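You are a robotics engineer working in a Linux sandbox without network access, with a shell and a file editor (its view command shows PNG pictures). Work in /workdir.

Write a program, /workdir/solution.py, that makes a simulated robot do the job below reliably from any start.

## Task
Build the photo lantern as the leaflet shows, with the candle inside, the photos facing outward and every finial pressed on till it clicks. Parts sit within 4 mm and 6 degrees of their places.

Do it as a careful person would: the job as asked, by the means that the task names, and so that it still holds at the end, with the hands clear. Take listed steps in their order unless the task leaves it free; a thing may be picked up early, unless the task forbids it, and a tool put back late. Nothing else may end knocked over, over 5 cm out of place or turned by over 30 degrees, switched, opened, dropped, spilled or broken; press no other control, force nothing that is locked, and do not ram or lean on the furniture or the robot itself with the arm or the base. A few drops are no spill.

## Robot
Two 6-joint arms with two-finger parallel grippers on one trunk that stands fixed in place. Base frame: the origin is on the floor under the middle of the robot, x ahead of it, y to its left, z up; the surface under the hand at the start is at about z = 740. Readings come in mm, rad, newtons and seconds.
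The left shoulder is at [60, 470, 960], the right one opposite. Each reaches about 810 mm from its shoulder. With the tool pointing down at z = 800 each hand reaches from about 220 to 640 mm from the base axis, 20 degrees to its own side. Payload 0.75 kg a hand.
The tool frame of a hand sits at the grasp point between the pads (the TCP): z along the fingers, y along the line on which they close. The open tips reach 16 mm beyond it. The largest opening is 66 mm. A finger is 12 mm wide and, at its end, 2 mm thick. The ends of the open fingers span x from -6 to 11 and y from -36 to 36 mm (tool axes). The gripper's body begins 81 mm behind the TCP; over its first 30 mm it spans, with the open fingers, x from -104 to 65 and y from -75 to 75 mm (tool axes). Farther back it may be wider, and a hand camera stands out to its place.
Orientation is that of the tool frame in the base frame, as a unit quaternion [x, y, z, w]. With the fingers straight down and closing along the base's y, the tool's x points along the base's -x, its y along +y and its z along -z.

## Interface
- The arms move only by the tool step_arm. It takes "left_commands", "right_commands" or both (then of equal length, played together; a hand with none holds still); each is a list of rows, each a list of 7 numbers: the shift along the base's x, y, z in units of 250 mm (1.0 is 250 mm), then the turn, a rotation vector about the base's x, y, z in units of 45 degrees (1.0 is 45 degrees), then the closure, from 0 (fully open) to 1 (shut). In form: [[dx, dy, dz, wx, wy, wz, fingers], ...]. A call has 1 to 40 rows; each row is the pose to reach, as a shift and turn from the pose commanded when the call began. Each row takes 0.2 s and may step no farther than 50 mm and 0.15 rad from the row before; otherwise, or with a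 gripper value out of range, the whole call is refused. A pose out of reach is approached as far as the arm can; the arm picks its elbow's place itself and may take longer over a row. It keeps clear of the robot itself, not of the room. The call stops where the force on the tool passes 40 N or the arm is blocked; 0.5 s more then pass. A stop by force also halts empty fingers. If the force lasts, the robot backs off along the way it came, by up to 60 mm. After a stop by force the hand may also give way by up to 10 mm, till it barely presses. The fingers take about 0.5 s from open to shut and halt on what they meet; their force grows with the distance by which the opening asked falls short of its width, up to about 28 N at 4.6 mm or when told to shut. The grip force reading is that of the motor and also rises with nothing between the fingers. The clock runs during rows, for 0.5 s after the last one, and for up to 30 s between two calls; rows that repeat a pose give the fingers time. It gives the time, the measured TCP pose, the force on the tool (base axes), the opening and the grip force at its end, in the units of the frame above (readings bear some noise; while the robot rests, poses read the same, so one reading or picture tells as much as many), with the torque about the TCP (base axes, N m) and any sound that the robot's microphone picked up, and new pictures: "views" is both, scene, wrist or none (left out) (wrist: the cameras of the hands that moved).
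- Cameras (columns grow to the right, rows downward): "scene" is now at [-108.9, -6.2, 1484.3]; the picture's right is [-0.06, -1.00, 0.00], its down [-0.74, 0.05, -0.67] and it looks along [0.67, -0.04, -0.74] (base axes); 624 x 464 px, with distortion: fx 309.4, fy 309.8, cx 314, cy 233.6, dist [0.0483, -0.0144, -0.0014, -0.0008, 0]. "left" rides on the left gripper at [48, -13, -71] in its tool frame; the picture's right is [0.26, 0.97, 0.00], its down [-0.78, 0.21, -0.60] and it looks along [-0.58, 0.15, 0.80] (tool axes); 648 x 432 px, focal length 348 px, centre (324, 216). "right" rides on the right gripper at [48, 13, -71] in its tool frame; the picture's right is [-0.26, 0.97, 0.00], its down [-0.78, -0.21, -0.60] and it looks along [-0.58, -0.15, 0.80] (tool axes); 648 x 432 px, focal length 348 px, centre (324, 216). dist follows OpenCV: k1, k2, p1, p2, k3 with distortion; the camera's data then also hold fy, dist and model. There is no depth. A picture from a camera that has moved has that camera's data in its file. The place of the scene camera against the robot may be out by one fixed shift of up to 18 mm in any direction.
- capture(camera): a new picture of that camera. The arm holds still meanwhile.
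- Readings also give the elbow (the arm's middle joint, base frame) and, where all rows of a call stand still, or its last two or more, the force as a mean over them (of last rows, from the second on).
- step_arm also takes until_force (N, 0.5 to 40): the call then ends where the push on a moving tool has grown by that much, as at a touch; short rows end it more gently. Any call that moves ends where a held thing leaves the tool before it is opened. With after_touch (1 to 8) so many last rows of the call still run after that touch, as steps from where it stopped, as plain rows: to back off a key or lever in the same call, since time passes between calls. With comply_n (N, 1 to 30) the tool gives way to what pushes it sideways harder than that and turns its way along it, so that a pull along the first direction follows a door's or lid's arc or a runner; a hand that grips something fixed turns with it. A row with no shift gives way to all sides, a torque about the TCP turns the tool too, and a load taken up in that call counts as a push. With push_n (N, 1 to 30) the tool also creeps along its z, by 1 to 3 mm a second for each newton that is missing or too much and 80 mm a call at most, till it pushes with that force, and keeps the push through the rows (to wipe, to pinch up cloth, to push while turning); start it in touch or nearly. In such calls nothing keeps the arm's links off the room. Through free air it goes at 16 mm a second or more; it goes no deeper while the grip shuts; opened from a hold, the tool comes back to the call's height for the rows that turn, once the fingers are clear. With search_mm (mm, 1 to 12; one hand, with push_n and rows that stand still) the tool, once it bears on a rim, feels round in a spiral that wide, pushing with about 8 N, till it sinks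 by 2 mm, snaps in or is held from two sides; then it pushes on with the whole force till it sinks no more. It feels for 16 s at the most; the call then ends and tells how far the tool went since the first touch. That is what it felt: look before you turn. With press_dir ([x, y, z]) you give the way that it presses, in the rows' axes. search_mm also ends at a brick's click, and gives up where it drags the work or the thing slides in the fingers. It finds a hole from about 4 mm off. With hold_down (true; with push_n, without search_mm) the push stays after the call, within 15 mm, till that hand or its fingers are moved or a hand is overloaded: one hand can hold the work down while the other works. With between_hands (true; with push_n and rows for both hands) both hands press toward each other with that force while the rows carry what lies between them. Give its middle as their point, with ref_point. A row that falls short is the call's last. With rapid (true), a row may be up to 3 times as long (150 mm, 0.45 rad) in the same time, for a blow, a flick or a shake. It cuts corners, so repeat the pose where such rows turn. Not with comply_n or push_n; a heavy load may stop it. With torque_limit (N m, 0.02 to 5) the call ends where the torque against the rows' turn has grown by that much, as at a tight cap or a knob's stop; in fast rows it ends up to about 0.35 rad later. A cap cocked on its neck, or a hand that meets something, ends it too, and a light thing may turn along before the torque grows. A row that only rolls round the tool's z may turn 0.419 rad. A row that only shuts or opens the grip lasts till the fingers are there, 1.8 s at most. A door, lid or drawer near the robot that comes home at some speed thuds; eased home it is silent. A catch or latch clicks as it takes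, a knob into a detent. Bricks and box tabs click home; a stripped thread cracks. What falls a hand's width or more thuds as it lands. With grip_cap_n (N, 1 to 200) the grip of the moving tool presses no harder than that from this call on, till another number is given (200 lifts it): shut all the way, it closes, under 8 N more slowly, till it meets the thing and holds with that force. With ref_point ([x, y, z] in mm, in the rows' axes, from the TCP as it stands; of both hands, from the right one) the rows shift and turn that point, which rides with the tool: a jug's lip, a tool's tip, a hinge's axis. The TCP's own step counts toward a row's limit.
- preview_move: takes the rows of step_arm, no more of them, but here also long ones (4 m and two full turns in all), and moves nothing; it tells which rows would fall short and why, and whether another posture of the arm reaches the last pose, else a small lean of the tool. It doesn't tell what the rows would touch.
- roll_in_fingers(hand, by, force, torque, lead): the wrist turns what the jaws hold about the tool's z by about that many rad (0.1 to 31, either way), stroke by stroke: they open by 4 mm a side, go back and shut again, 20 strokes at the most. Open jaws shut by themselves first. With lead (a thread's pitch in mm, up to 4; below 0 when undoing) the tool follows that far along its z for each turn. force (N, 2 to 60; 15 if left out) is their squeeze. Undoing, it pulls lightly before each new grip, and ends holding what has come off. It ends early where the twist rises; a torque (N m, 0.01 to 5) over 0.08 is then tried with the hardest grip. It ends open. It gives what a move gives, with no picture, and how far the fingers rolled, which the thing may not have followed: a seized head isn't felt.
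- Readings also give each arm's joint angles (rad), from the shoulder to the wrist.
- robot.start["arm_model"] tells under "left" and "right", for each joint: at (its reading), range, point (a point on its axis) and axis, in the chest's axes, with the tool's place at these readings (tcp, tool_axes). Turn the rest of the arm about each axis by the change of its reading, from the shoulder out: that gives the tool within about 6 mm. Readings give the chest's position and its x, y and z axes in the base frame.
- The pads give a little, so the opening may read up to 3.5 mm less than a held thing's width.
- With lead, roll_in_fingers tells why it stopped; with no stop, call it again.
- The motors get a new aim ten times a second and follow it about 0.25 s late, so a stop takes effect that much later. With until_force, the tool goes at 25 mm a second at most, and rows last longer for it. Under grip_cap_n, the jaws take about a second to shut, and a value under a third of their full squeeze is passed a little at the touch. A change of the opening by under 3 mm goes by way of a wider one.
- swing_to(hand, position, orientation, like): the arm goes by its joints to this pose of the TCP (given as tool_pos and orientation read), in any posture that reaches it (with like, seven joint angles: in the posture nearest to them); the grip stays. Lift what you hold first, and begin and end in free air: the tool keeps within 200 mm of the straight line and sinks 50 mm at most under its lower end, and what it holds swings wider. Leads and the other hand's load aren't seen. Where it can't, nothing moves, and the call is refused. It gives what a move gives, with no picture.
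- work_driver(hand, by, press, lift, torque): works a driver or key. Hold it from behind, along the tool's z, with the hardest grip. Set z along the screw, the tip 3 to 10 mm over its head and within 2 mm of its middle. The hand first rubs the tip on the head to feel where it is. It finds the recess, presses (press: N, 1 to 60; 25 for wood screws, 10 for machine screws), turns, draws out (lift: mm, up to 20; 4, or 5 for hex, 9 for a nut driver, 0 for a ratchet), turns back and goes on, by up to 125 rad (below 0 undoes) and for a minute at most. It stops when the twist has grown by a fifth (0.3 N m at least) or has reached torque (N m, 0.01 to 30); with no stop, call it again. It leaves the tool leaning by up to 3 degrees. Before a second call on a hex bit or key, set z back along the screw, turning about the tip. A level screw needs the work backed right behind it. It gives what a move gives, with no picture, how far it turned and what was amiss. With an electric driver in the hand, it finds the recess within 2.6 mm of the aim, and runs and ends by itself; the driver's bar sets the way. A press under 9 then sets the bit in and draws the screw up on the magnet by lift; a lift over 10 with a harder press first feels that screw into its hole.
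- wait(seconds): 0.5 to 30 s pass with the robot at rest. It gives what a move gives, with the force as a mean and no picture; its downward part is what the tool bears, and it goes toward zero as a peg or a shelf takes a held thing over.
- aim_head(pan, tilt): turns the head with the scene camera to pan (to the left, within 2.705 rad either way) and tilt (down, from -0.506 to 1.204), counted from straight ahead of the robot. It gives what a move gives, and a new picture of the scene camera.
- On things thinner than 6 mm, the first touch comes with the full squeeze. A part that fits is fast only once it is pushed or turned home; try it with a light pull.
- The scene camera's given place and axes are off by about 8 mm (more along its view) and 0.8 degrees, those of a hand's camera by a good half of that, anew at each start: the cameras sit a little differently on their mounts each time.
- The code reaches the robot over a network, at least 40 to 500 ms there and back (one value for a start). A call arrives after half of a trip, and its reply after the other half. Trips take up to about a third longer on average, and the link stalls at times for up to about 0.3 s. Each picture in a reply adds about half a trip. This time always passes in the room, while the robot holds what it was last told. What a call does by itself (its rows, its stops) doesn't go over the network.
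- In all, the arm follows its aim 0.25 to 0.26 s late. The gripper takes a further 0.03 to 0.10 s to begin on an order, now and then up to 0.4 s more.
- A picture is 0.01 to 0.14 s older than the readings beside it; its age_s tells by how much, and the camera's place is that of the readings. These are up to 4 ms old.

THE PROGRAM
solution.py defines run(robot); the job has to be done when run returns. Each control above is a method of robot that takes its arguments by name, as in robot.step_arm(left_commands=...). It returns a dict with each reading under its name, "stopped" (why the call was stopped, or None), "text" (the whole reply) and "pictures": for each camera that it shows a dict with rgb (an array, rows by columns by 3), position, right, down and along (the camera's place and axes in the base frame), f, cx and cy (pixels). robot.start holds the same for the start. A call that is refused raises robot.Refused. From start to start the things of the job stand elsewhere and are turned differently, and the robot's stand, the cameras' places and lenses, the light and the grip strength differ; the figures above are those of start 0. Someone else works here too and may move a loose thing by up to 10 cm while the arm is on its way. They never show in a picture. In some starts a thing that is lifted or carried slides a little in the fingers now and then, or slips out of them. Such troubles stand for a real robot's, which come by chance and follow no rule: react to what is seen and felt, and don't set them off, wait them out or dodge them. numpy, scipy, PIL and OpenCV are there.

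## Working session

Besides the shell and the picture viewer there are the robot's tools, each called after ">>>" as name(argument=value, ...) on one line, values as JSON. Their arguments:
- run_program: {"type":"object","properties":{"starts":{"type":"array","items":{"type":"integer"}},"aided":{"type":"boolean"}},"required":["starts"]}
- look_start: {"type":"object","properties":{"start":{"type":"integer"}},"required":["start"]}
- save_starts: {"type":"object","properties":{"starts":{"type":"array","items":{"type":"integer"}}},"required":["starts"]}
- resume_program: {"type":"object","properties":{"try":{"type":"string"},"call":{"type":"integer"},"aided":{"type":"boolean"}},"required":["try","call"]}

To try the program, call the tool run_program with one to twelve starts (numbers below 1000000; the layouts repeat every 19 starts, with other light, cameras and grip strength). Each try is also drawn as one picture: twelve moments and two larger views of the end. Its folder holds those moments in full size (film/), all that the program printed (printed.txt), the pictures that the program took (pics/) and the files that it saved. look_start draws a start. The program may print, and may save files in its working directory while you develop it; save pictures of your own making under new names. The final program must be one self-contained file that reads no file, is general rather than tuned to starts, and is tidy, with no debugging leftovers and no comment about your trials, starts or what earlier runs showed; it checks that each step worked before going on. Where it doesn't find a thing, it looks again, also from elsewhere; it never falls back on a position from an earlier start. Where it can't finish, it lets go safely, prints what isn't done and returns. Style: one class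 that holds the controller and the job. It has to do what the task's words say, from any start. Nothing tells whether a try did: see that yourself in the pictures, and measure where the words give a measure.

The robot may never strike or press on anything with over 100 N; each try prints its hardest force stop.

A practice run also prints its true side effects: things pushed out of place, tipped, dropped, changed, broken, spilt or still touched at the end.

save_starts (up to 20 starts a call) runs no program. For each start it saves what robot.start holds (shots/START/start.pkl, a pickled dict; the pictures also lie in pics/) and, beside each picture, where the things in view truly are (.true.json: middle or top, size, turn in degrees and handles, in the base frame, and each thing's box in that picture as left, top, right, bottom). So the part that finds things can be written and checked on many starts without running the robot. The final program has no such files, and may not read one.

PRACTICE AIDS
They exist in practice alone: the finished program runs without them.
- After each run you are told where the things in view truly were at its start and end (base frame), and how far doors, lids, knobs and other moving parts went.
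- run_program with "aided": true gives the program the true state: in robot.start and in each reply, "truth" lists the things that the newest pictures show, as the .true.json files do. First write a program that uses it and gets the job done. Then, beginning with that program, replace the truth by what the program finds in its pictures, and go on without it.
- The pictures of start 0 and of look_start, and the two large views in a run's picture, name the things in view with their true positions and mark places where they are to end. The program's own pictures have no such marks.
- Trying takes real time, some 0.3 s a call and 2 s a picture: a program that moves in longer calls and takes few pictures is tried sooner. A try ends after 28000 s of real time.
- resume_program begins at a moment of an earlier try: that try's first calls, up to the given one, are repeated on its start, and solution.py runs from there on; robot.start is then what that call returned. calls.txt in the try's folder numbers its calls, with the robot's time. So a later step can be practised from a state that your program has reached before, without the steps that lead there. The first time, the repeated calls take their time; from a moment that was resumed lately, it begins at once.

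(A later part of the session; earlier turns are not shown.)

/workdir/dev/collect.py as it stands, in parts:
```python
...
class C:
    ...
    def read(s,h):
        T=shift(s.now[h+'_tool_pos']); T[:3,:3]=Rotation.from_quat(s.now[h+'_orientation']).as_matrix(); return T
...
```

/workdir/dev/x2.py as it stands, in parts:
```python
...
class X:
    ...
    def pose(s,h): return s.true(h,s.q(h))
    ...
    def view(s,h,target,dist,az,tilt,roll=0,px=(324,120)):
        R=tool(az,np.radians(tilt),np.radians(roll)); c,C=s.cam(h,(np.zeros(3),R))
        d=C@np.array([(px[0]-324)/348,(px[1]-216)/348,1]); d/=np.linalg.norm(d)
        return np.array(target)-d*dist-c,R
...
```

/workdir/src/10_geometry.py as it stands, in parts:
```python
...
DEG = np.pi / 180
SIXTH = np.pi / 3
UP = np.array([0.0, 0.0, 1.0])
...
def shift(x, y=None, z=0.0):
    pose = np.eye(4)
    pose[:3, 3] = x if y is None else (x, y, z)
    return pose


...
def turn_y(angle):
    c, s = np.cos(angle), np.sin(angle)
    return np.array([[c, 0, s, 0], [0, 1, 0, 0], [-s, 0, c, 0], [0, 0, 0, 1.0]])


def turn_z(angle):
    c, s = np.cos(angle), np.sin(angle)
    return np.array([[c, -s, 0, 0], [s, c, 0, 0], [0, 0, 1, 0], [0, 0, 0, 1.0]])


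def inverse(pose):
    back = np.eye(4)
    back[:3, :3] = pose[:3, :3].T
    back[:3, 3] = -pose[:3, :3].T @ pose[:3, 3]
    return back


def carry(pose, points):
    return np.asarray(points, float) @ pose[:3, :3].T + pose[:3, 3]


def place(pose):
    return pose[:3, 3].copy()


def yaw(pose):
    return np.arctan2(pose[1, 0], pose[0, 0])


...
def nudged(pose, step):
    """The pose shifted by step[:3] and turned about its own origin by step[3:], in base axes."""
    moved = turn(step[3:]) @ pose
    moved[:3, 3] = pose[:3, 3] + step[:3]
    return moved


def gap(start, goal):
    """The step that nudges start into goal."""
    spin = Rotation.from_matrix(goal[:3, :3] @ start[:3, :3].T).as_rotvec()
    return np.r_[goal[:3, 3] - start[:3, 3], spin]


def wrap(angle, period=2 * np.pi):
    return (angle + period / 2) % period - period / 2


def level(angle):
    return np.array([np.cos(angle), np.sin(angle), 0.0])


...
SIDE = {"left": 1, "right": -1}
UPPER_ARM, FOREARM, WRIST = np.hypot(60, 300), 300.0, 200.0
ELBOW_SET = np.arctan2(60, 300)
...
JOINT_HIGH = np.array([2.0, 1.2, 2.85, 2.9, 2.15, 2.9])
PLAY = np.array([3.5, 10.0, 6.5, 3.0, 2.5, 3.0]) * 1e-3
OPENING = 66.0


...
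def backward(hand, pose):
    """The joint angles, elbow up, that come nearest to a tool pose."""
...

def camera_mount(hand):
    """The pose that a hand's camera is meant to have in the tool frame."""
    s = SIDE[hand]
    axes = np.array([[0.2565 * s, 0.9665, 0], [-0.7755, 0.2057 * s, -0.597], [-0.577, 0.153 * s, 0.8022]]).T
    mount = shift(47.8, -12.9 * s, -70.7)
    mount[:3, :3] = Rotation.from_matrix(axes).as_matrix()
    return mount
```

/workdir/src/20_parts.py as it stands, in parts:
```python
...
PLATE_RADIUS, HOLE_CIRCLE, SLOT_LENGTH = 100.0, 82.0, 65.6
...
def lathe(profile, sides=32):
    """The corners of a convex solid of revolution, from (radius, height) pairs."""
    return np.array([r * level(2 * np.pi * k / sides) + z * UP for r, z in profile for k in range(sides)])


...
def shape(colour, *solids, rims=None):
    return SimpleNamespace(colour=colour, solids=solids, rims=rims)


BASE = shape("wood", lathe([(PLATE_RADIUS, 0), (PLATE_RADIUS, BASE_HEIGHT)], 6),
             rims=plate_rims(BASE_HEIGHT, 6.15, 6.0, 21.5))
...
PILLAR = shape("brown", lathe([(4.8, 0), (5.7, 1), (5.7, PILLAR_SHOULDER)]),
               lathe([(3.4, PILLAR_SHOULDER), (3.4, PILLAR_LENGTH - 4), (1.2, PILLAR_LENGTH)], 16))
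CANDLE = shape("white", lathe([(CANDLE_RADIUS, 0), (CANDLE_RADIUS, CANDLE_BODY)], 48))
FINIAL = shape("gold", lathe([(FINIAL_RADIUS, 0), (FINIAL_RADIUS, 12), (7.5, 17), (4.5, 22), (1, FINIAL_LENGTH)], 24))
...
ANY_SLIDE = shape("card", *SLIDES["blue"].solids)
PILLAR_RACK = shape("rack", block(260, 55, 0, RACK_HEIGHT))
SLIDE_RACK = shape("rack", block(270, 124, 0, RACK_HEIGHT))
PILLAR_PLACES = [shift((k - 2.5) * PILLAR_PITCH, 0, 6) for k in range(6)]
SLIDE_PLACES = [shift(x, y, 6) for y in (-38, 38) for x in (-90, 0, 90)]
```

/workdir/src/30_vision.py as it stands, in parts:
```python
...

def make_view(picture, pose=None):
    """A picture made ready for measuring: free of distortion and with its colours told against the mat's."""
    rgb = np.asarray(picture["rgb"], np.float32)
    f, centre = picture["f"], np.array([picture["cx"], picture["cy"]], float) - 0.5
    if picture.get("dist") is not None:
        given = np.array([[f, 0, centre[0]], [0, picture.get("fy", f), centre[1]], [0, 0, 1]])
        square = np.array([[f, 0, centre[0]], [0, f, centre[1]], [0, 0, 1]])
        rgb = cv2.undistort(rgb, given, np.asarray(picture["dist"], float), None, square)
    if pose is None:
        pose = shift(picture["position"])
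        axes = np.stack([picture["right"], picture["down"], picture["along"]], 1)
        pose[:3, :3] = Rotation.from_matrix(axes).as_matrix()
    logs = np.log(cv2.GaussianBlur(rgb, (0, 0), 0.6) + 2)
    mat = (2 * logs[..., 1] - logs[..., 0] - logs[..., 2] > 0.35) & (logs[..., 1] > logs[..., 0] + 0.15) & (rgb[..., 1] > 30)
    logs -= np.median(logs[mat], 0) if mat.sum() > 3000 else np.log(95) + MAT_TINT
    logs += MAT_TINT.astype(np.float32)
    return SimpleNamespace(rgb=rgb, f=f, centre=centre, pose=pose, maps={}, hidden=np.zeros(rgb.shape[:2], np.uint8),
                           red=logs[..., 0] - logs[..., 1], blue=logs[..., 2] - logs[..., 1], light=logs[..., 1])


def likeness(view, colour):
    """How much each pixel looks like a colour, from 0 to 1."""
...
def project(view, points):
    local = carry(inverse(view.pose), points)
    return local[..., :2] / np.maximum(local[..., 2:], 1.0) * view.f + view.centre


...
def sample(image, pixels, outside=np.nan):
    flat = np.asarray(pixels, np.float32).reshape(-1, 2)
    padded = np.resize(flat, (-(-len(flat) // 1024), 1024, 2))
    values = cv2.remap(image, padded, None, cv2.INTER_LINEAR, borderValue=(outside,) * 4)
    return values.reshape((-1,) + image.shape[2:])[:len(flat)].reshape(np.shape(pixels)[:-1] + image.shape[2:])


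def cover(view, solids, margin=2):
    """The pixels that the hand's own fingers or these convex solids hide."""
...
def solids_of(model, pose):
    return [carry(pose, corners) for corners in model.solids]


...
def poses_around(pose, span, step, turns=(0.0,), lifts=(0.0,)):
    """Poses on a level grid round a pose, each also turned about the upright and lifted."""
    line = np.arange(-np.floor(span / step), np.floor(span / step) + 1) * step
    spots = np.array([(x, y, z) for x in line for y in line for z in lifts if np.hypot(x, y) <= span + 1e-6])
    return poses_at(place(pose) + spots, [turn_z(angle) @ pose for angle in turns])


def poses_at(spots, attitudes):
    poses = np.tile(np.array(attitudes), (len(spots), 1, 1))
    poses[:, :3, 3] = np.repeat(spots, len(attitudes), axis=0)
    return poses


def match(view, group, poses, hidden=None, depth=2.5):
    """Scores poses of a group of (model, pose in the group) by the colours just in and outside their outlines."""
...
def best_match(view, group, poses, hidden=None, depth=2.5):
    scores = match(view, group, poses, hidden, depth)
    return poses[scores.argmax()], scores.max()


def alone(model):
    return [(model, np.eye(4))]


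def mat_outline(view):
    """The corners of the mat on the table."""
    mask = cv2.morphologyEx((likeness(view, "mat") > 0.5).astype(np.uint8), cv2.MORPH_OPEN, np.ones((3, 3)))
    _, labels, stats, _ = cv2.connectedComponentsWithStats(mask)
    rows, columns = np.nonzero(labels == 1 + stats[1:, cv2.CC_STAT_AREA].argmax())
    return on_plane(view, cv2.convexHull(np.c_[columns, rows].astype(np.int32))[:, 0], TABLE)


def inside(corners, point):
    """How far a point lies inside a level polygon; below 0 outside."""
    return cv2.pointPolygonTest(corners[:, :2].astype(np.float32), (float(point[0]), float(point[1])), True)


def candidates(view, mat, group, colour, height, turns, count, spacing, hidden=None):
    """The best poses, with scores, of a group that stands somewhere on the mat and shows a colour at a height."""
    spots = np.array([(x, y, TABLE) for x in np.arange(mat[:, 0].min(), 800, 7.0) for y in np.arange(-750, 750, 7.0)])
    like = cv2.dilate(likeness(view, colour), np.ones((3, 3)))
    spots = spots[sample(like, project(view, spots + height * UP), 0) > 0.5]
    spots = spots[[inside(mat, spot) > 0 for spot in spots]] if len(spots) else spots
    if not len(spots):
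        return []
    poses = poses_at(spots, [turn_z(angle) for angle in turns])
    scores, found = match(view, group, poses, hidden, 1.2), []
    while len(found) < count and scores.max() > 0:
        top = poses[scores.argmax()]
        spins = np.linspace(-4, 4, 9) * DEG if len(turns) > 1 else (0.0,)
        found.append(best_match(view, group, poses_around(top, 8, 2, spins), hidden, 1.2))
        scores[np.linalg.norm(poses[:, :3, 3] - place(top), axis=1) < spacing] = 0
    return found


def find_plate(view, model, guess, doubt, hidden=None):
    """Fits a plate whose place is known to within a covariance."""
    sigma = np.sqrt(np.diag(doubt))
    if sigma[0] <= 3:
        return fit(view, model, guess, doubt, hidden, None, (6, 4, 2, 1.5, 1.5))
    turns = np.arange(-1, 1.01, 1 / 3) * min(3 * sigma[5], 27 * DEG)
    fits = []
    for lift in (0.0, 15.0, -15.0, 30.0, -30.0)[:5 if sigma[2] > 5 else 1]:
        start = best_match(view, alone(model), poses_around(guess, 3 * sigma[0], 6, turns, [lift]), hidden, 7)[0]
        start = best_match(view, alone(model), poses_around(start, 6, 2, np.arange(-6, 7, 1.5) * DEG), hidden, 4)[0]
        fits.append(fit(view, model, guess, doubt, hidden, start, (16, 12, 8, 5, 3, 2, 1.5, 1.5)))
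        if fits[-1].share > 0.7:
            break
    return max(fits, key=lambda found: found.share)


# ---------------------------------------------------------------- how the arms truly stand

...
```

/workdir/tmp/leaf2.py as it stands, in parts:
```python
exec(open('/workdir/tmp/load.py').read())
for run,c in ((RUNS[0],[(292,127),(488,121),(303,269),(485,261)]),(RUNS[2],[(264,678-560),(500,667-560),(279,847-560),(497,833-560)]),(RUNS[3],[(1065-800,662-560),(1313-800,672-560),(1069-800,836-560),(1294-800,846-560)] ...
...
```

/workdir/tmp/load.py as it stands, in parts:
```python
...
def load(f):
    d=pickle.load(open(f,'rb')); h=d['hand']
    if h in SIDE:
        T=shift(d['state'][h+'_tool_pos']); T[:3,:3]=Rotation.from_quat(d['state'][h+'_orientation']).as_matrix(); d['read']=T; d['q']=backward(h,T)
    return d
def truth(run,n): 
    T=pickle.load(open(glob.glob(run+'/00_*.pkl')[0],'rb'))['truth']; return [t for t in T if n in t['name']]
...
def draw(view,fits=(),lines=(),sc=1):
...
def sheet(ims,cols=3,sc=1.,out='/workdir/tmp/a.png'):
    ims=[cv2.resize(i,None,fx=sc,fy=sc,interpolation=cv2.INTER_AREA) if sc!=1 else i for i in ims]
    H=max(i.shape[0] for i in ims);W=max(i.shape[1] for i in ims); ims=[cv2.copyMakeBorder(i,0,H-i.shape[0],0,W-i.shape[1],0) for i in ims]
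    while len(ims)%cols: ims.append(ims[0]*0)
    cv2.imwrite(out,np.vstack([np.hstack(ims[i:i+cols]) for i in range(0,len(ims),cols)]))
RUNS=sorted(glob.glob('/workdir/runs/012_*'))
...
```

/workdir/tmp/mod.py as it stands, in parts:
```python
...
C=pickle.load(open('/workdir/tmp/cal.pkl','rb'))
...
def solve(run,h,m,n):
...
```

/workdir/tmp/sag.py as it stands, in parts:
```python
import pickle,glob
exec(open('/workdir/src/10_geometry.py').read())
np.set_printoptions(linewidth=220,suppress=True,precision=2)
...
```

```bash
cd /workdir && cat > tmp/k.py <<'E'
exec(open('/workdir/tmp/mod.py').read().split("if __name__")[0])
d=load(sorted(glob.glob(RUNS[0]+'/*_base_left*'))[0]); print([d[k] for k in ('position','right','down','along')],d['state']['left_tool_pos'],d['state']['left_orientation'],d['state']['left_joint angles'])
for h in SIDE:
    G=np.array([gap(MOUNTS[h],inverse(d['read'])@make_view(d).pose) for run in RUNS for d in map(load,glob.glob(run+'/*_%s.pkl'%h))]); print(h,G.mean(0)*np.r_[1,1,1,57,57,57],G.std(0)*np.r_[1,1,1,57,57,57])
    MOUNTS[h+'n']=nudged(MOUNTS[h],G.mean(0)); print(np.round(MOUNTS[h+'n'],4).tolist())
for run in RUNS:
    E,G,S=C[run]; C[run]=(E,G,[s for s in S if s.joints[2]>.5])
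f=lambda:print(np.array([[2*solve(run,h,mA,9).cost for h in SIDE] for run in RUNS]).round(0).T.astype(int).tolist())
f()
for run in RUNS:
    for s in C[run][2]: s.joints=backward(s.hand,make_view(load(s.f)).pose@inverse(MOUNTS[s.hand+'n']))
f()
for run in RUNS:
    for s in C[run][2]:
        a=np.array(load(s.f)['state'][s.hand+'_joint angles']); s.joints=a[[0,1,3,4,5,6]]*[-1,1,1,1,1,-1]
        q=load(s.f)['q']
        if run==RUNS[0]: print((s.joints-q)*1e3)
f()
E
python3 tmp/k.py
```

```text
[array([414.2,  43.2, 955.5]), array([ 0.55,  0.83, -0.07]), array([ 0.56, -0.31,  0.77]), array([ 0.62, -0.46, -0.64])] [466.3, 3.7, 898.5] [0.402, 0.907, -0.051, 0.111] [0.853, 0.888, 0.0, 0.719, 0.0, 1.29, 0.019]
left [ 0.22  0.2  -0.12  0.01  0.    0.04] [0.35 0.41 0.55 0.08 0.07 0.07]
[[0.2557, -0.7756, -0.5771, 48.0176], [0.9668, 0.2052, 0.1525, -12.7025], [0.0001, -0.5969, 0.8023, -70.8206], [0.0, 0.0, 0.0, 1.0]]
right [ 0.31 -0.05 -0.08  0.01  0.01 -0.02] [0.68 0.66 0.26 0.07 0.07 0.08]
[[-0.2561, -0.7756, -0.5769, 48.1138], [0.9667, -0.2054, -0.153, 12.8462], [0.0002, -0.5969, 0.8023, -70.7807], [0.0, 0.0, 0.0, 1.0]]
[[14, 27, 95, 45, 75, 105, 108, 21, 90, 34], [19, 3, 13, 36, 13, 45, 15, 18, 11, 11]]
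[[11, 25, 47, 39, 62, 60, 67, 15, 71, 26], [17, 2, 13, 30, 14, 10, 19, 10, 9, 7]]
[ 1.57  3.04 -3.63 -1.69  1.02  1.44]
[ -0.45  -0.12   0.19 543.98  -1.85   1.84]
[-0.19  2.76 -2.95 18.81  0.77  3.65]
[ 0.15  1.87 -0.1  14.62  0.06  0.91]
[ 0.46  1.29 -1.28 50.   -1.35 -0.14]
[ 1.11  2.77 -0.78 22.23  0.34  3.27]
[-1473.19     2.76    -3.18     0.3      3.05   -33.61]
[-1040.68     2.51    -2.99     1.62     0.36  1861.59]
[-1912.25     1.47    -3.96    -0.07     2.42 -1896.51]
[-1630.35     2.      -1.59    -0.11     0.32 -2643.27]
[-1502.43     3.28    -3.26     3.05     2.78  -141.26]
[[278473, 423823, 353718, 474188, 456812, 407362, 569500, 401427, 571930, 644221], [85211, 97732, 126751, 792656, 75267, 301680, 237698, 447601, 255099, 204278]]
```

```bash
cd /workdir && python3 - <<'E'
s=open('src/10_geometry.py').read()
s=s.replace("axes = np.array([[0.2565 * s, 0.9665, 0], [-0.7755, 0.2057 * s, -0.597], [-0.577, 0.153 * s, 0.8022]]).T","axes = np.array([[0.2559 * s, 0.9667, 0], [-0.7756, 0.2053 * s, -0.5969], [-0.577, 0.1528 * s, 0.8023]]).T").replace("shift(47.8, -12.9 * s, -70.7)","shift(48.05, -12.75 * s, -70.8)")
open('src/10_geometry.py','w').write(s)
E
cat > tmp/k.py <<'E'
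exec(open('/workdir/tmp/load.py').read())
D=[]
for run in RUNS[:3]:
  for f in sorted(glob.glob(run+'/*t.pkl')):
    d=load(f); h=d['hand']; T=make_view(d).pose@inverse(MOUNTS[h]); print(f[-22:],gap(d['read'],T)[:3],(backward(h,T)-d['q'])*1e3)
print(repr(d['position'].tolist()),d['right'].tolist())
E
python3 tmp/k.py | cut -c1-110 | tail -45
```

```text
art20/01_base_left.pkl [-0.1   0.24  0.4 ] [ 0.31 -1.64  1.81 -0.27 -0.17  1.16]
art20/02_base_left.pkl [0.08 0.46 0.18] [ 0.64 -2.18  3.32  0.51 -2.71  1.82]
art20/03_base_left.pkl [-0.22  0.31  0.15] [ 0.7  -1.02  1.25 -0.99  0.43  3.17]
art20/04_base_left.pkl [0.17 0.55 0.41] [ 1.09 -2.78  3.85 -0.37 -2.56  3.2 ]
art20/05_base_left.pkl [0.52 0.35 1.04] [  0.81 -41.97  80.78   0.46 -43.72   1.37]
art20/06_base_left.pkl [-0.15  0.35  0.13] [ 1.29 -1.71  2.54 -3.82 -2.15  5.13]
tart20/07_top_left.pkl [0.08 0.46 0.14] [ 1.03  0.81 -1.44  0.62  1.74  2.57]
tart20/08_top_left.pkl [0.29 0.56 0.01] [ 1.86  1.43 -1.9  -0.71  0.87  3.02]
tart20/09_top_left.pkl [0.05 0.38 0.04] [ 1.52 -0.76  0.87 -0.95 -1.42  3.21]
rt20/10_prack_left.pkl [0.02 0.24 0.37] [ 1.48 -1.03  0.32 -2.42 -0.33  3.25]
t20/11_pillar_left.pkl [-0.19  0.35 -0.03] [ 1.84 -1.54  2.76 -3.2  -3.54  5.76]
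t20/12_candle_left.pkl [0.43 0.39 0.09] [ 1.03  0.6  -1.27  0.53  0.72  0.72]
rt20/13_base_right.pkl [-0.1  -1.11 -0.09] [-0.32 -9.44 18.52 -2.14 -8.64  0.73]
rt20/14_base_right.pkl [-0.29 -1.05 -0.11] [ -0.37 -14.23  27.88  -1.53 -15.06  -2.59]
rt20/15_base_right.pkl [-0.47 -0.99  0.11] [  0.26 -17.25  33.96  -2.07 -15.4    7.75]
rt20/16_base_right.pkl [-0.29 -0.95  0.26] [ -0.13  -9.76  18.36  -1.43 -10.4    0.7 ]
rt20/17_base_right.pkl [-0.06 -0.99 -0.  ] [ -0.5  -31.75  63.42  -1.34 -31.87  -2.34]
rt20/18_base_right.pkl [-0.04 -0.91  0.08] [ 0.08 -2.7   4.59 -3.73 -1.48  1.85]
t20/19_srack_right.pkl [-0.14 -1.1   0.12] [-0.9  -4.22  6.62 -1.91 -3.82  0.26]
t20/20_slide_right.pkl [-0.2  -0.89 -0.12] [-1.32 -1.21  2.3  -0.35  0.09  1.1 ]
t20/21_slide_right.pkl [-0.06 -1.1  -0.15] [-1.24 -4.57  8.72 -1.35 -6.61 -0.88]
20/22_finial_right.pkl [-0.24 -0.79 -0.  ] [-0.31 -2.12  2.8  -1.21 -0.47  1.52]
art21/01_base_left.pkl [-0.75  0.63 -0.04] [-0.34 -0.49  0.85  0.51  4.19 -2.26]
art21/02_base_left.pkl [-0.82 -0.18  0.04] [-1.01 -0.45  0.27 -1.43  1.4  -0.21]
art21/03_base_left.pkl [-0.31 -0.28 -0.05] [-0.68 -0.03  0.24 -0.21  0.03 -0.75]
art21/04_base_left.pkl [-0.76 -0.12  0.04] [-0.87 -0.62  0.81 -0.32  1.86 -0.69]
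art21/05_base_left.pkl [-0.61 -0.27  0.35] [-1.    0.95 -3.2  -0.21  4.1  -0.4 ]
art21/06_base_left.pkl [-0.8  -0.51  0.02] [-1.89  0.16 -0.8   0.49  2.2  -0.8 ]
tart21/07_top_left.pkl [-0.55 -0.14 -0.11] [-1.77  0.75 -0.27  0.59  2.1  -1.39]
tart21/08_top_left.pkl [-0.54 -0.07 -0.03] [-0.36 -0.31  0.68 -1.06  1.17  0.66]
tart21/09_top_left.pkl [-0.27 -0.19  0.13] [-1.23  0.32 -0.86  0.63  1.68 -0.71]
rt21/10_prack_left.pkl [-0.65 -0.15 -0.03] [-1.57 -0.77  0.72  1.35  1.7  -2.56]
t21/11_pillar_left.pkl [-0.56 -0.29 -0.21] [-0.96 -0.07  0.21  0.2   2.43  0.4 ]
t21/12_candle_left.pkl [-0.34 -0.04  0.06] [ 0.16 -1.43  2.45 -1.13 -0.82 -0.15]
rt21/13_base_right.pkl [ 0.84  0.6  -0.34] [  -1.15   58.19 -115.      2.24   58.59   -0.47]
rt21/14_base_right.pkl [ 0.91  0.12 -0.11] [-1.48  4.8  -8.16  1.44  5.81 -2.83]
rt21/15_base_right.pkl [ 0.63  0.41 -0.13] [-0.68  4.18 -7.36  0.81  4.02 -2.79]
rt21/16_base_right.pkl [ 0.64  0.37 -0.22] [ -1.61   7.2  -13.28   3.79   7.42  -2.59]
rt21/17_base_right.pkl [0.74 0.4  0.04] [-0.69  0.29  0.    1.11 -0.02 -0.03]
rt21/18_base_right.pkl [0.73 0.21 0.05] [-1.62  1.67 -2.89  3.49  0.64 -3.27]
t21/19_srack_right.pkl [0.89 0.09 0.12] [-1.76  2.52 -3.9   1.24  1.57 -1.26]
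t21/20_slide_right.pkl [1.13 0.33 0.04] [-1.7   2.79 -3.75  2.42  0.28 -3.6 ]
t21/21_slide_right.pkl [0.92 0.29 0.04] [-0.52  3.28 -5.35  0.49  2.68  0.43]
21/22_finial_right.pkl [ 0.65  0.53 -0.25] [-0.41  4.02 -5.84 -0.15  3.12 -1.71]
[299.6, -113.1, 989.4] [-0.6365, 0.7699, -0.0478]
```

```bash
cd /workdir
python3 - <<'E'
s=open('src/10_geometry.py').read()
s=s.replace("PLAY = np.array([3.5, 10.0, 6.5, 3.0, 2.5, 3.0]) * 1e-3\nOPENING = 66.0\n","OPENING = 66.0\n")
s=s.replace('''def camera_mount(hand):''','''def sag(q):
    """By how much each joint's order must lead it: to bear the arm's weight, and to overcome its friction."""
    upper, fore = UPPER_ARM * np.sin(q[1] + ELBOW_SET) / FOREARM, np.sin(q[1] + q[2])
    ahead, aside, _ = (turn_y(q[1] + q[2]) @ turn_z(q[3]) @ turn_y(q[4]))[:3, 2]
    weight = [0, -15.5 * upper - 12.2 * fore - 3.7 * ahead, -9.2 * fore, 7.3 * aside, -10 * ahead, 0]
    friction = [5.0, max(4.0, 10.7 + 9.2 * (upper + fore - 1.5)), 6.2, 0.6, 0.4, 5.6]
    return np.array(weight) / 1000, np.array(friction) / 1000


def camera_mount(hand):''')
s=s.replace('''def wrap(angle, period''','''def raised(pose, height):
    return shift(0, 0, height) @ pose


def levelled(pose, height=None):
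    return shift(*pose[:2, 3], pose[2, 3] if height is None else height) @ turn_z(yaw(pose))


def wrap(angle, period''')
open('src/10_geometry.py','w').write(s)

s=open('src/20_parts.py').read()
s=s.replace('''BASE = shape(''','''def sunk(model, depth):
    """What shows of a part that stands so deep in a hole."""
    return shape(model.colour, *(np.maximum(corners, (-np.inf, -np.inf, depth)) for corners in model.solids))


BASE = shape(''')
s+='''LEAFLET = shape("white", *(np.array([(168 * t, y, 260 * t) for t in (k / 8, (k + 1) / 8) for y in (-215, 215)])
                           for k in range(8)))
HOLES = [shift(level(k * SIXTH) * HOLE_CIRCLE) for k in range(6)]


# ---------------------------------------------------------------- the hand, in its tool frame

FINGER_SECTIONS = ((16.3, (-1.6, 8.0), (0.0, 2.5)), (-40.0, (-21.8, 18.7), (5.5, 29.0)))
PAD_MIDDLE = 2.5


def finger(opening, side, depths=(16.3, -55.0), steps=2):
    """Points on one finger, in sections across it."""
    (z0, *tip), (z1, *root) = FINGER_SECTIONS
    points = []
    for z in depths:
        xs, ys = np.array(tip) + (np.array(root) - tip) * (max(z, -60) - z0) / (z1 - z0)
        points += [(x, side * (y + opening / 2), z) for x in np.linspace(*xs, steps) for y in np.linspace(*ys, steps)]
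    return np.array(points)


def filled(xs, ys, zs, step=7.0):
    """Points on the faces of a box."""
    points = np.array(list(product(*(np.linspace(a, b, int((b - a) / step) + 2) for a, b in (xs, ys, zs)))))
    return points[((points == points.min(0)) | (points == points.max(0))).any(1)]


def hand_points(hand, opening):
    """Points on the fingers, the camera and the body of a hand; all but the fingers with room to spare."""
    camera_y = -15 * SIDE[hand]
    return np.concatenate([finger(opening, side, np.r_[16.3:-30:-4, -36:-80:-8], 4) for side in (1, -1)]
                          + [filled((40, 70), (camera_y - 15, camera_y + 15), (-95, -64)),
                             filled((-24, 24), (-79, 79), (-111, -77), 9),
                             filled((-108, -50), (-26, 26), (-135, -96), 9),
                             lathe([(50, z) for z in np.arange(-120, -260, -12)], 30)])
'''
open('src/20_parts.py','w').write(s)

s=open('src/30_vision.py').read()
s=s.replace('''def make_view(picture, pose=None):''','''def given_pose(picture):
    pose = shift(picture["position"])
    axes = np.stack([picture["right"], picture["down"], picture["along"]], 1)
    pose[:3, :3] = Rotation.from_matrix(axes).as_matrix()
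    return pose


def make_view(picture, pose=None):''')
s=s.replace('''    if pose is None:
        pose = shift(picture["position"])
        axes = np.stack([picture["right"], picture["down"], picture["along"]], 1)
        pose[:3, :3] = Rotation.from_matrix(axes).as_matrix()
''','''    pose = given_pose(picture) if pose is None else pose
''')
s=s.replace('''# ---------------------------------------------------------------- how the arms truly stand''','''def is_thick(view, pose):
    """How little mat shows where the near side of a plate as thick as the base would be."""
    side = carry(pose, lathe([(PLATE_RADIUS, 7)], 6))
    side = np.concatenate([side * t + np.roll(side, 1, 0) * (1 - t) for t in (0.25, 0.5, 0.75)])
    near = np.argsort(np.linalg.norm(side - place(view.pose), axis=1))[:6]
    return 1 - np.nanmean(sample(likeness(view, "mat"), project(view, side[near])))


# ---------------------------------------------------------------- how the arms truly stand''')
open('src/30_vision.py','w').write(s)
E
cat > tmp/s2.py <<'E'
exec(open('/workdir/tmp/load.py').read())
ims=[]
for run in RUNS:
    d=load(glob.glob(run+'/00_*.pkl')[0]); t0=time.time(); v=make_view(d); mat=mat_outline(v)
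    S=[]
    lf=candidates(v,mat,alone(LEAFLET),'white',10,np.arange(-20,21,5)*DEG,2,150)
    pr=candidates(v,mat,[(sunk(PILLAR,19),p) for p in PILLAR_PLACES]+[(PILLAR_RACK,np.eye(4))]*3,'rack',20,np.arange(-135,-44,6)*DEG,2,150)
    sr=candidates(v,mat,[(sunk(ANY_SLIDE,19),p) for p in SLIDE_PLACES]+[(SLIDE_RACK,np.eye(4))]*3,'card',110,np.arange(-135,-44,6)*DEG,2,60)
    S=solids_of(LEAFLET,lf[0][0])+solids_of(SLIDE_RACK,sr[0][0])+solids_of(PILLAR_RACK,pr[0][0])+[s for p in SLIDE_PLACES for s in solids_of(ANY_SLIDE,sr[0][0]@p)]
    pl=candidates(v,mat,alone(BASE),'wood',23,np.arange(0,60,10)*DEG,3,150)
    S+=[s for p,_ in pl[:2] for s in solids_of(BASE,p)]
    ca=candidates(v,mat,alone(CANDLE),'white',30,[0],3,40,cover(v,S,1))
    S+=[carry(ca[0][0],lathe([(20,0),(10,70)]))]
    fi=candidates(v,mat,alone(FINIAL),'gold',12,[0],9,25,cover(v,S,0))
    f=lambda L:' '.join('(%d %d %d: %.2f)'%(p[0,3],p[1,3],yaw(p)/DEG,s) for p,s in L)
    tr=lambda n:np.mean([t['centre'][:2]+[t['yaw']] for t in truth(run,n)],0).round()
    print(run[-2:],'%.1fs'%(time.time()-t0),'plates',f(pl),[round(is_thick(v,p),2) for p,s in pl[:2]],tr('base'),tr('top'),'lf',f(lf),'\n  pr',f(pr),tr('pillar'),'sr',f(sr),tr('slide'),'\n  ca',f(ca),tr('candle'),'fi',np.array([s for p,s in fi]))
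    L=[(BASE,p) for p,s in pl[:2]]+[(PILLAR,pr[0][0]@p) for p in PILLAR_PLACES]+[(PILLAR_RACK,pr[0][0])]+[(ANY_SLIDE,sr[0][0]@p) for p in SLIDE_PLACES]+[(SLIDE_RACK,sr[0][0]),(CANDLE,ca[0][0]),(LEAFLET,lf[0][0])]+[(FINIAL,p) for p,s in fi if s>.25]
    ims.append(draw(v,lines=L,sc=2.5)[430:800,330:1230])
sheet(ims,2)
E
python3 tmp/s2.py
```

```text
19 0.9s plates (370 281 18: 0.75) (538 -62 33: 0.77) (333 -179 29: 0.13) [np.float32(0.58), np.float32(1.0)] [532. -58.  34.] [ 376.  290. -101.] lf (737 -62 5: 0.38) (753 -246 5: 0.18) 
  pr (542 256 -90: 0.38) (512 -372 -98: 0.17) [534. 257. -91.] sr (544 -355 -97: 0.30) (562 -269 -101: 0.20) [ 541. -352.  -99.] 
  ca (328 -199 0: 0.77) (357 -216 0: 0.11) (342 -658 0: 0.02) [ 322. -192.   43.] fi [0.62 0.59 0.6  0.6  0.59 0.57 0.27 0.02 0.  ]
20 0.9s plates (392 484 35: 0.81) (546 81 44: 0.70) (707 110 41: 0.10) [np.float32(0.08), np.float32(1.0)] [536.  90. -16.] [397. 496. -84.] lf (732 190 -11: 0.29) (698 13 -11: 0.17) 
  pr (595 382 -67: 0.44) (496 -233 -93: 0.15) [583. 384. -69.] sr (528 -225 -95: 0.38) (535 -136 -94: 0.17) [ 520. -210.  -93.] 
  ca (476 270 0: 0.77) (447 257 0: 0.25) (782 -27 0: 0.14) [465. 274.  50.] fi [0.66 0.66 0.64 0.64 0.62 0.64 0.01 0.01 0.  ]
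21 1.0s plates (308 277 1: 0.84) (511 13 0: 0.78) (278 -576 28: 0.11) [np.float32(0.52), np.float32(1.0)] [518.  11.   0.] [329. 273.   0.] lf (669 -43 5: 0.38) (655 112 6: 0.17) 
  pr (496 328 -96: 0.49) (389 -266 -87: 0.20) [500. 317. -97.] sr (422 -272 -89: 0.17) (422 -154 -90: 0.15) [ 430. -236.  -88.] 
  ca (592 321 0: 0.53) (624 335 0: 0.22) (556 321 0: 0.14) [592. 309. -75.] fi [0.76 0.74 0.7  0.74 0.72 0.   0.   0.   0.  ]
22 0.9s plates (443 -53 -2: 0.84) (352 335 26: 0.70) (660 -157 24: 0.09) [np.float32(1.0), np.float32(0.63)] [442. -51.  -1.] [362. 345. 147.] lf (660 -22 -4: 0.41) (644 -204 -5: 0.19) 
  pr (579 193 -85: 0.34) (401 -293 -102: 0.18) [567. 193. -90.] sr (429 -343 -100: 0.14) (433 -250 -102: 0.13) [ 430. -306.  -99.] 
  ca (371 93 0: 0.79) (337 88 0: 0.15) (476 -407 0: 0.05) [368.  95. -29.] fi [0.61 0.61 0.72 0.58 0.66 0.09 0.07 0.06 0.  ]
24 0.7s plates (436 550 41: 0.72) (523 179 -3: 0.74) (382 -8 24: 0.10) [np.float32(0.02), np.float32(1.0)] [513. 171. 177.] [442. 547. 100.] lf (779 69 3: 0.36) (789 -114 3: 0.18) 
  pr (604 442 -88: 0.35) (525 -157 -97: 0.16) [591. 427. -89.] sr (557 -140 -97: 0.35) (574 -56 -99: 0.20) [ 546. -142.  -97.] 
  ca (705 305 0: 0.75) (673 293 0: 0.32) (462 -478 0: 0.05) [685. 292. -97.] fi [0.62 0.6  0.62 0.57 0.56 0.25 0.   0.   0.  ]
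27 0.9s plates (380 106 0: 0.80) (385 332 29: 0.84) (727 99 17: 0.10) [np.float32(1.0), np.float32(0.28)] [375. 106. 180.] [392. 335. -90.] lf (704 158 -4: 0.36) (686 -22 -6: 0.19) 
  pr (604 384 -84: 0.38) (525 -196 -94: 0.15) [597. 381. -84.] sr (561 -125 -89: 0.20) (554 -215 -91: 0.30) [ 550. -207.  -91.] 
  ca (552 113 0: 0.76) (625 -318 0: 0.25) (582 118 0: 0.23) [542. 113. 119.] fi [0.66 0.68 0.61 0.63 0.59 0.62 0.45 0.23 0.01]
28 0.8s plates (400 394 10: 0.84) (570 -8 32: 0.66) (348 -66 29: 0.12) [np.float32(0.28), np.float32(1.0)] [548.  -6. -28.] [ 400.  401. -170.] lf (759 86 -8: 0.33) (731 -88 -10: 0.18) 
  pr (625 274 -81: 0.38) (469 -329 -90: 0.17) [604. 269. -83.] sr (584 -309 -92: 0.13) (481 -313 -113: 0.10) [ 477. -295.  -90.] 
  ca (351 -45 0: 0.75) (319 -43 0: 0.16) (360 -636 0: 0.03) [ 331.  -42. -155.] fi [0.63 0.63 0.56 0.65 0.59 0.49]
31 1.0s plates (340 400 33: 0.82) (465 11 28: 0.65) (631 -7 28: 0.08) [np.float32(0.54), np.float32(1.0)] [482.  13. -90.] [ 369.  397. -145.] lf (724 32 12: 0.30) (761 -150 11: 0.18) 
  pr (586 267 -83: 0.49) (386 -311 -93: 0.17) [598. 262. -84.] sr (421 -301 -93: 0.18) (423 -237 -93: 0.12) [ 440. -280.  -92.] 
  ca (633 -36 0: 0.65) (665 -36 0: 0.21) (597 -36 0: 0.19) [641. -30. -25.] fi [0.7  0.73 0.73 0.76 0.66 0.34 0.   0.   0.  ]
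32 0.9s plates (443 62 -2: 0.81) (350 456 40: 0.76) (584 -21 -1: 0.12) [np.float32(1.0), np.float32(0.5)] [446.  71.  -2.] [366. 470. -19.] lf (723 85 -2: 0.35) (717 -97 -2: 0.20) 
  pr (629 283 -97: 0.49) (445 -229 -90: 0.16) [628. 288. -98.] sr (531 -250 -47: 0.08) (476 -133 -91: 0.11) [ 478. -195.  -90.] 
  ca (619 -13 0: 0.76) (587 -11 0: 0.26) (289 -542 0: 0.08) [615.  -1.  54.] fi [0.74 0.72 0.7  0.72 0.67 0.11 0.   0.   0.  ]
33 0.9s plates (348 426 46: 0.76) (493 150 32: 0.83) (290 124 29: 0.14) [np.float32(0.02), np.float32(1.0)] [497. 148. 153.] [360. 431. -14.] lf (663 207 -4: 0.38) (647 27 -5: 0.18) 
  pr (586 421 -92: 0.48) (349 -146 -93: 0.12) [586. 417. -92.] sr (416 -154 -95: 0.15) (421 -87 -91: 0.15) [ 427. -145.  -90.] 
  ca (295 104 0: 0.81) (444 -479 0: 0.05) (396 -475 0: 0.05) [299. 100. 150.] fi [0.72 0.74 0.71 0.23 0.23 0.01 0.   0.  ]
```

View /workdir/tmp/a.png

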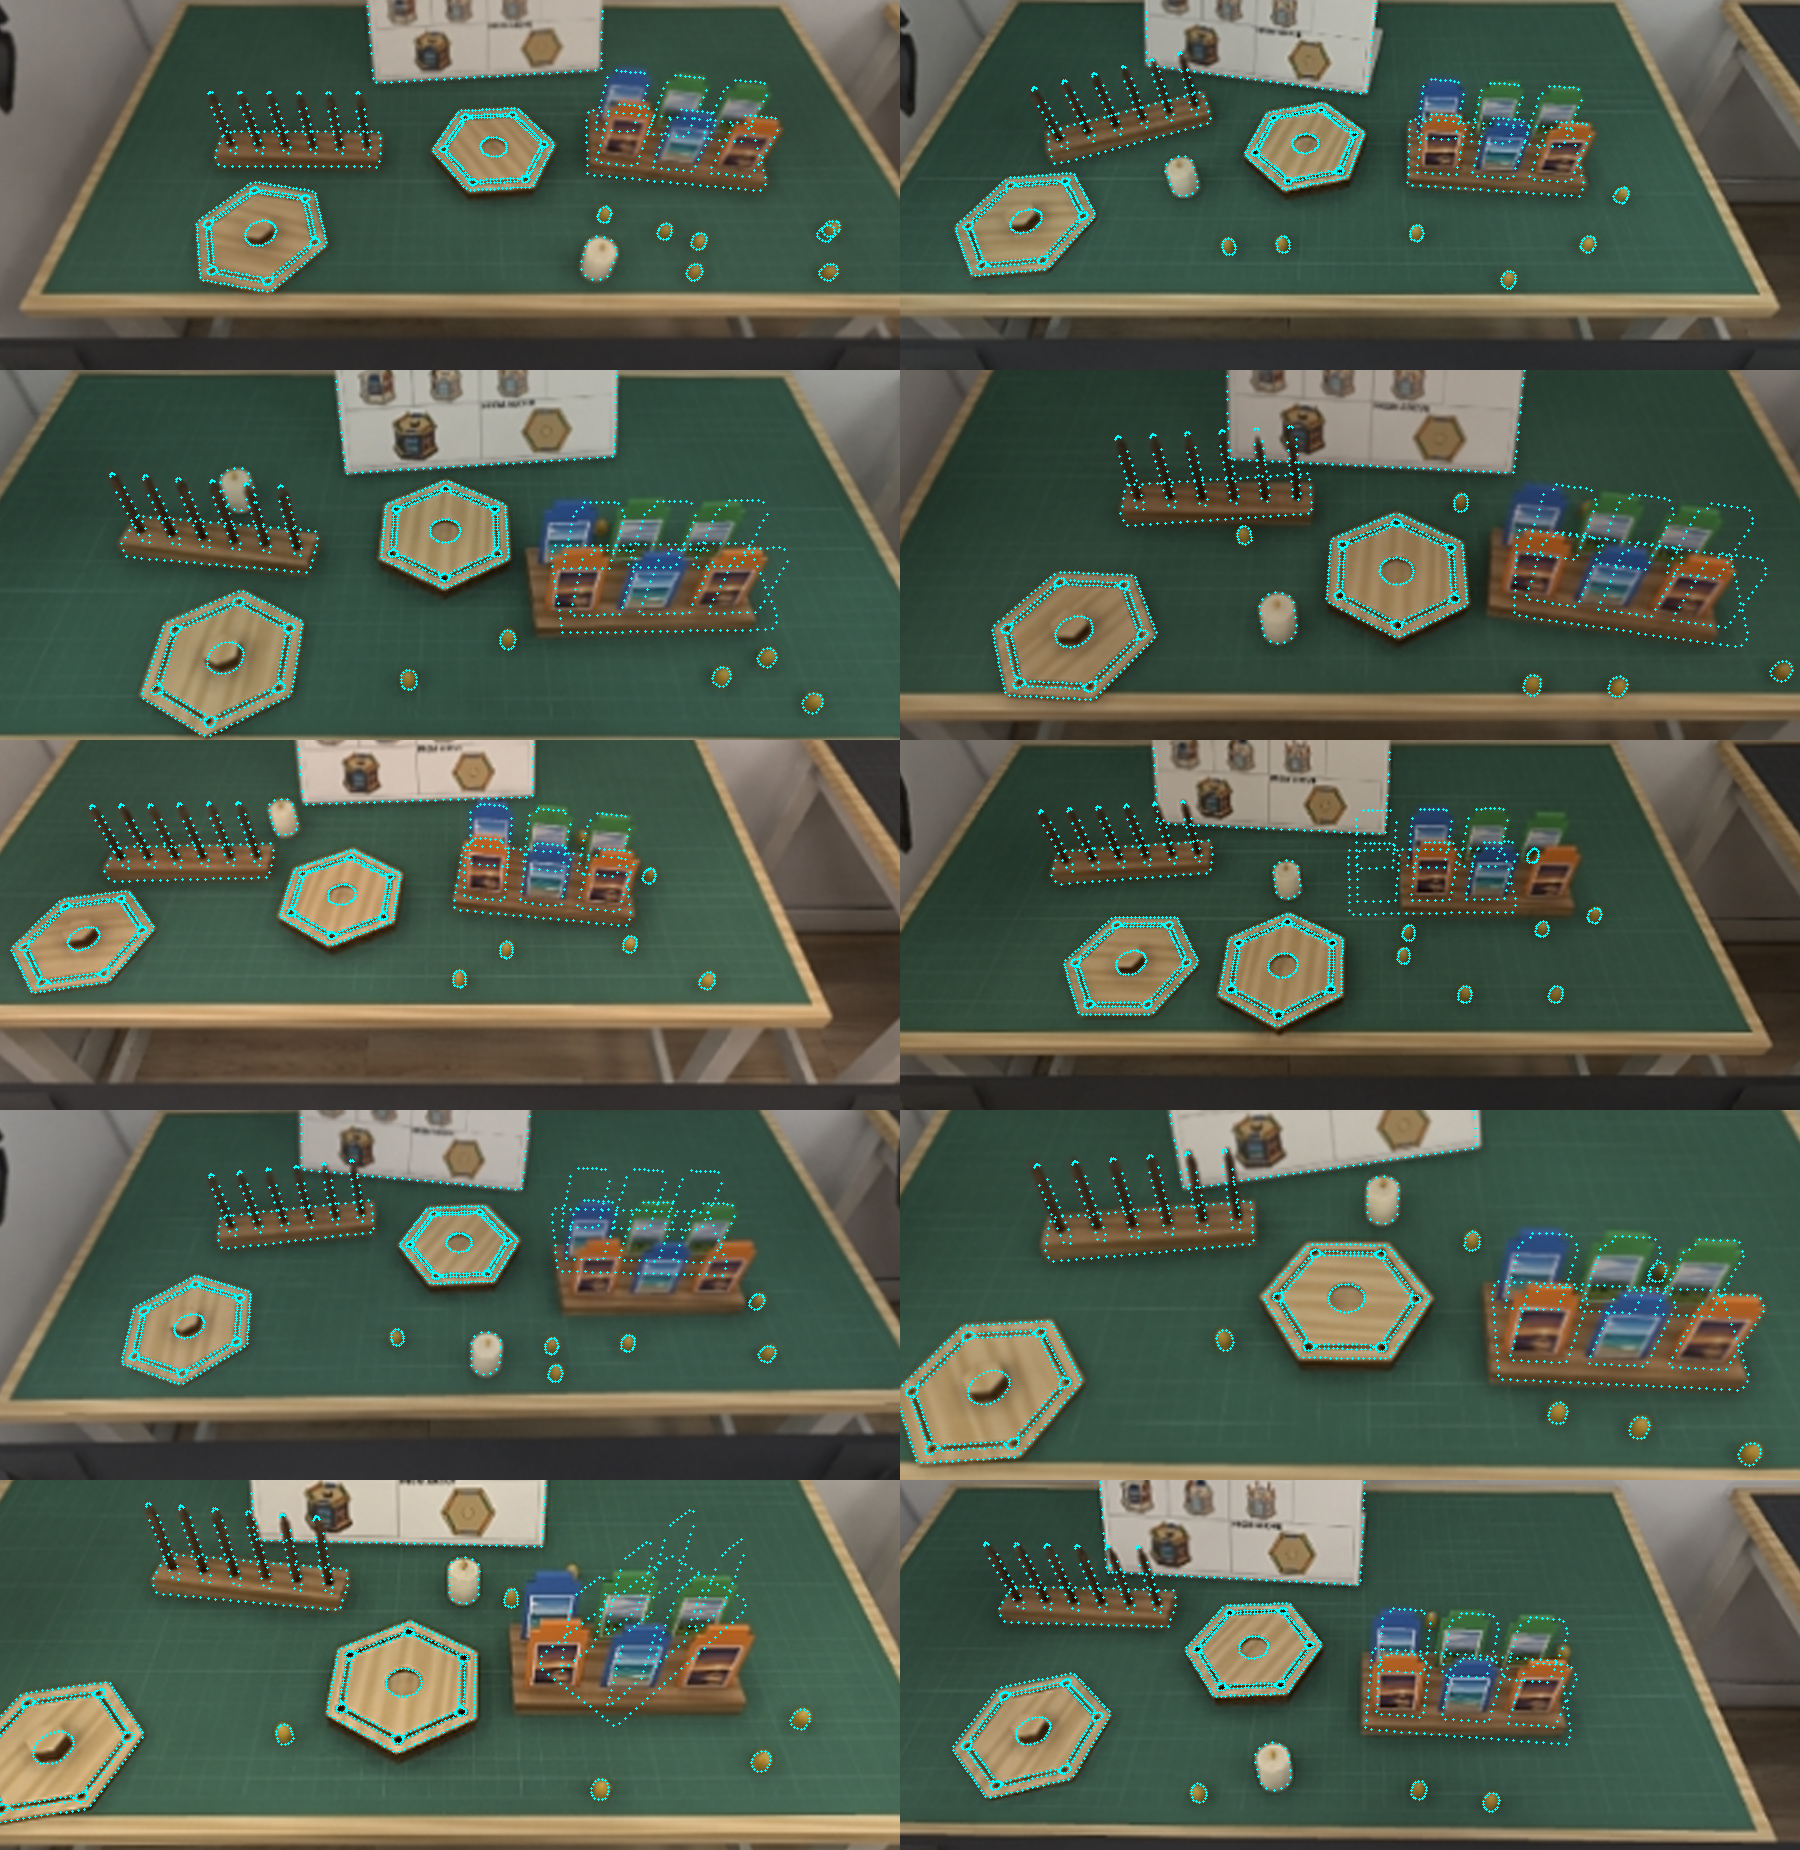

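```bash
cd /workdir && python3 - <<'E'
s=open('src/30_vision.py').read()
old=s[s.index('def candidates('):s.index('def find_plate')]
new='''def candidates(view, mat, group, turns, count, spacing, hidden=None):
    """The best poses, with their scores, of a group that stands somewhere on the mat."""
    model = group[0][0]
    spots = np.array([(x, y, TABLE) for x in np.arange(mat[:, 0].min(), 850, 7.0) for y in np.arange(-750, 750, 7.0)])
    like = cv2.dilate(likeness(view, model.colour), np.ones((3 if len(group) == 1 else 25,) * 2))
    middle = np.mean([place(local)[2] + model.solids[0][:, 2].mean() for _, local in group[:1]])
    spots = spots[sample(like, project(view, spots + middle * UP), 0) > 0.5]
    spots = [spot for spot in spots if inside(mat, spot) > 0]
    if not spots:
        return []
    poses = poses_at(spots, [turn_z(angle) for angle in turns])
    scores, found = match(view, group, poses, hidden, 1.2), []
    while len(found) < count + 1 and scores.max() > 0:
        top = poses[scores.argmax()]
        spins = np.linspace(-4, 4, 9) * DEG if len(turns) > 1 else (0.0,)
        found.append(best_match(view, group, poses_around(top, 8, 2, spins), hidden, 1.2))
        scores[np.linalg.norm(poses[:, :3, 3] - place(top), axis=1) < spacing] = 0
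    return sorted(found, key=lambda entry: -entry[1])[:count]


'''
new=new.replace("    middle = np.mean([place(local)[2] + model.solids[0][:, 2].mean() for _, local in group[:1]])\n","    middle = model.solids[0][:, 2].mean()\n")
open('src/30_vision.py','w').write(s.replace(old,new))
s=open('tmp/s2.py').read()
import re
s=re.sub(r"'(white|rack|card|wood|gold)',\d+,","",s).replace("*DEG,2,150)","*DEG,2,60)")
open('tmp/s2.py','w').write(s)
E
python3 tmp/s2.py | grep -v '^  ca'
```

```text
19 2.6s plates (538 -62 33: 0.77) (370 281 18: 0.75) (333 -179 29: 0.13) [np.float32(1.0), np.float32(0.58)] [532. -58.  34.] [ 376.  290. -101.] lf (737 -62 5: 0.38) (734 -7 5: 0.22) 
  pr (542 256 -90: 0.38) (544 346 -90: 0.24) [534. 257. -91.] sr (547 -358 -99: 0.35) (561 -269 -99: 0.20) [ 541. -352.  -99.] 
20 2.9s plates (392 485 35: 0.80) (546 81 44: 0.70) (766 39 20: 0.10) [np.float32(0.12), np.float32(1.0)] [536.  90. -16.] [397. 496. -84.] lf (732 190 -11: 0.29) (714 102 -11: 0.21) 
  pr (595 382 -67: 0.44) (629 300 -66: 0.24) [583. 384. -69.] sr (529 -227 -95: 0.39) (522 -318 -94: 0.20) [ 520. -210.  -93.] 
21 2.6s plates (308 277 1: 0.84) (511 13 0: 0.78) (752 -109 33: 0.11) [np.float32(0.52), np.float32(1.0)] [518.  11.   0.] [329. 273.   0.] lf (669 -43 5: 0.38) (674 -100 5: 0.23) 
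  pr (495 328 -96: 0.50) (481 237 -97: 0.29) [500. 317. -97.] sr (422 -237 -90: 0.31) (531 327 -98: 0.16) [ 430. -236.  -88.] 
22 2.4s plates (443 -53 -2: 0.84) (352 335 26: 0.70) (730 -92 32: 0.10) [np.float32(1.0), np.float32(0.63)] [442. -51.  -1.] [362. 345. 147.] lf (660 -22 -4: 0.41) (655 -79 -4: 0.23) 
  pr (575 195 -91: 0.39) (573 104 -89: 0.28) [567. 193. -90.] sr (433 -307 -100: 0.32) (414 -395 -101: 0.15) [ 430. -306.  -99.] 
24 2.4s plates (523 179 -3: 0.74) (439 526 39: 0.33) (841 -82 7: 0.11) [np.float32(1.0), np.float32(0.0)] [513. 171. 177.] [442. 547. 100.] lf (779 69 3: 0.36) (784 12 3: 0.23) 
  pr (604 442 -88: 0.35) (608 353 -85: 0.20) [591. 427. -89.] sr (558 -141 -98: 0.37) (546 -232 -98: 0.20) [ 546. -142.  -97.] 
27 2.9s plates (385 332 29: 0.84) (380 106 0: 0.80) (857 286 17: 0.09) [np.float32(0.28), np.float32(1.0)] [375. 106. 180.] [392. 335. -90.] lf (704 158 -4: 0.36) (700 95 -5: 0.22) 
  pr (604 384 -84: 0.38) (597 473 -84: 0.26) [597. 381. -84.] sr (560 -215 -90: 0.36) (553 -307 -94: 0.22) [ 550. -207.  -91.] 
28 2.7s plates (400 394 10: 0.84) (570 -8 32: 0.66) (348 -66 29: 0.12) [np.float32(0.28), np.float32(1.0)] [548.  -6. -28.] [ 400.  401. -170.] lf (759 86 -8: 0.33) (752 35 -9: 0.20) 
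  pr (625 274 -81: 0.38) (638 186 -81: 0.23) [604. 269. -83.] sr (504 -306 -90: 0.33) (505 -396 -88: 0.20) [ 477. -295.  -90.] 
31 2.6s plates (340 399 33: 0.83) (465 11 28: 0.65) (811 -25 44: 0.12) [np.float32(0.51), np.float32(1.0)] [482.  13. -90.] [ 369.  397. -145.] lf (724 32 12: 0.30) (740 -43 12: 0.22) 
  pr (586 267 -83: 0.49) (575 356 -82: 0.32) [598. 262. -84.] sr (421 -295 -93: 0.26) (416 -386 -94: 0.21) [ 440. -280.  -92.] 
32 2.8s plates (443 62 -2: 0.81) (371 449 41: 0.41) (584 -21 -1: 0.12) [np.float32(1.0), np.float32(0.5)] [446.  71.  -2.] [366. 470. -19.] lf (723 85 -2: 0.35) (719 -20 -2: 0.23) 
  pr (629 283 -97: 0.49) (616 195 -98: 0.29) [628. 288. -98.] sr (474 -209 -90: 0.33) (476 -116 -88: 0.15) [ 478. -195.  -90.] 
33 3.0s plates (493 150 32: 0.83) (348 426 46: 0.76) (290 124 29: 0.14) [np.float32(1.0), np.float32(0.02)] [497. 148. 153.] [360. 431. -14.] lf (663 207 -4: 0.38) (656 132 -5: 0.22) 
  pr (586 421 -92: 0.48) (581 330 -92: 0.30) [586. 417. -92.] sr (420 -144 -91: 0.38) (622 422 -93: 0.17) [ 427. -145.  -90.] 
```

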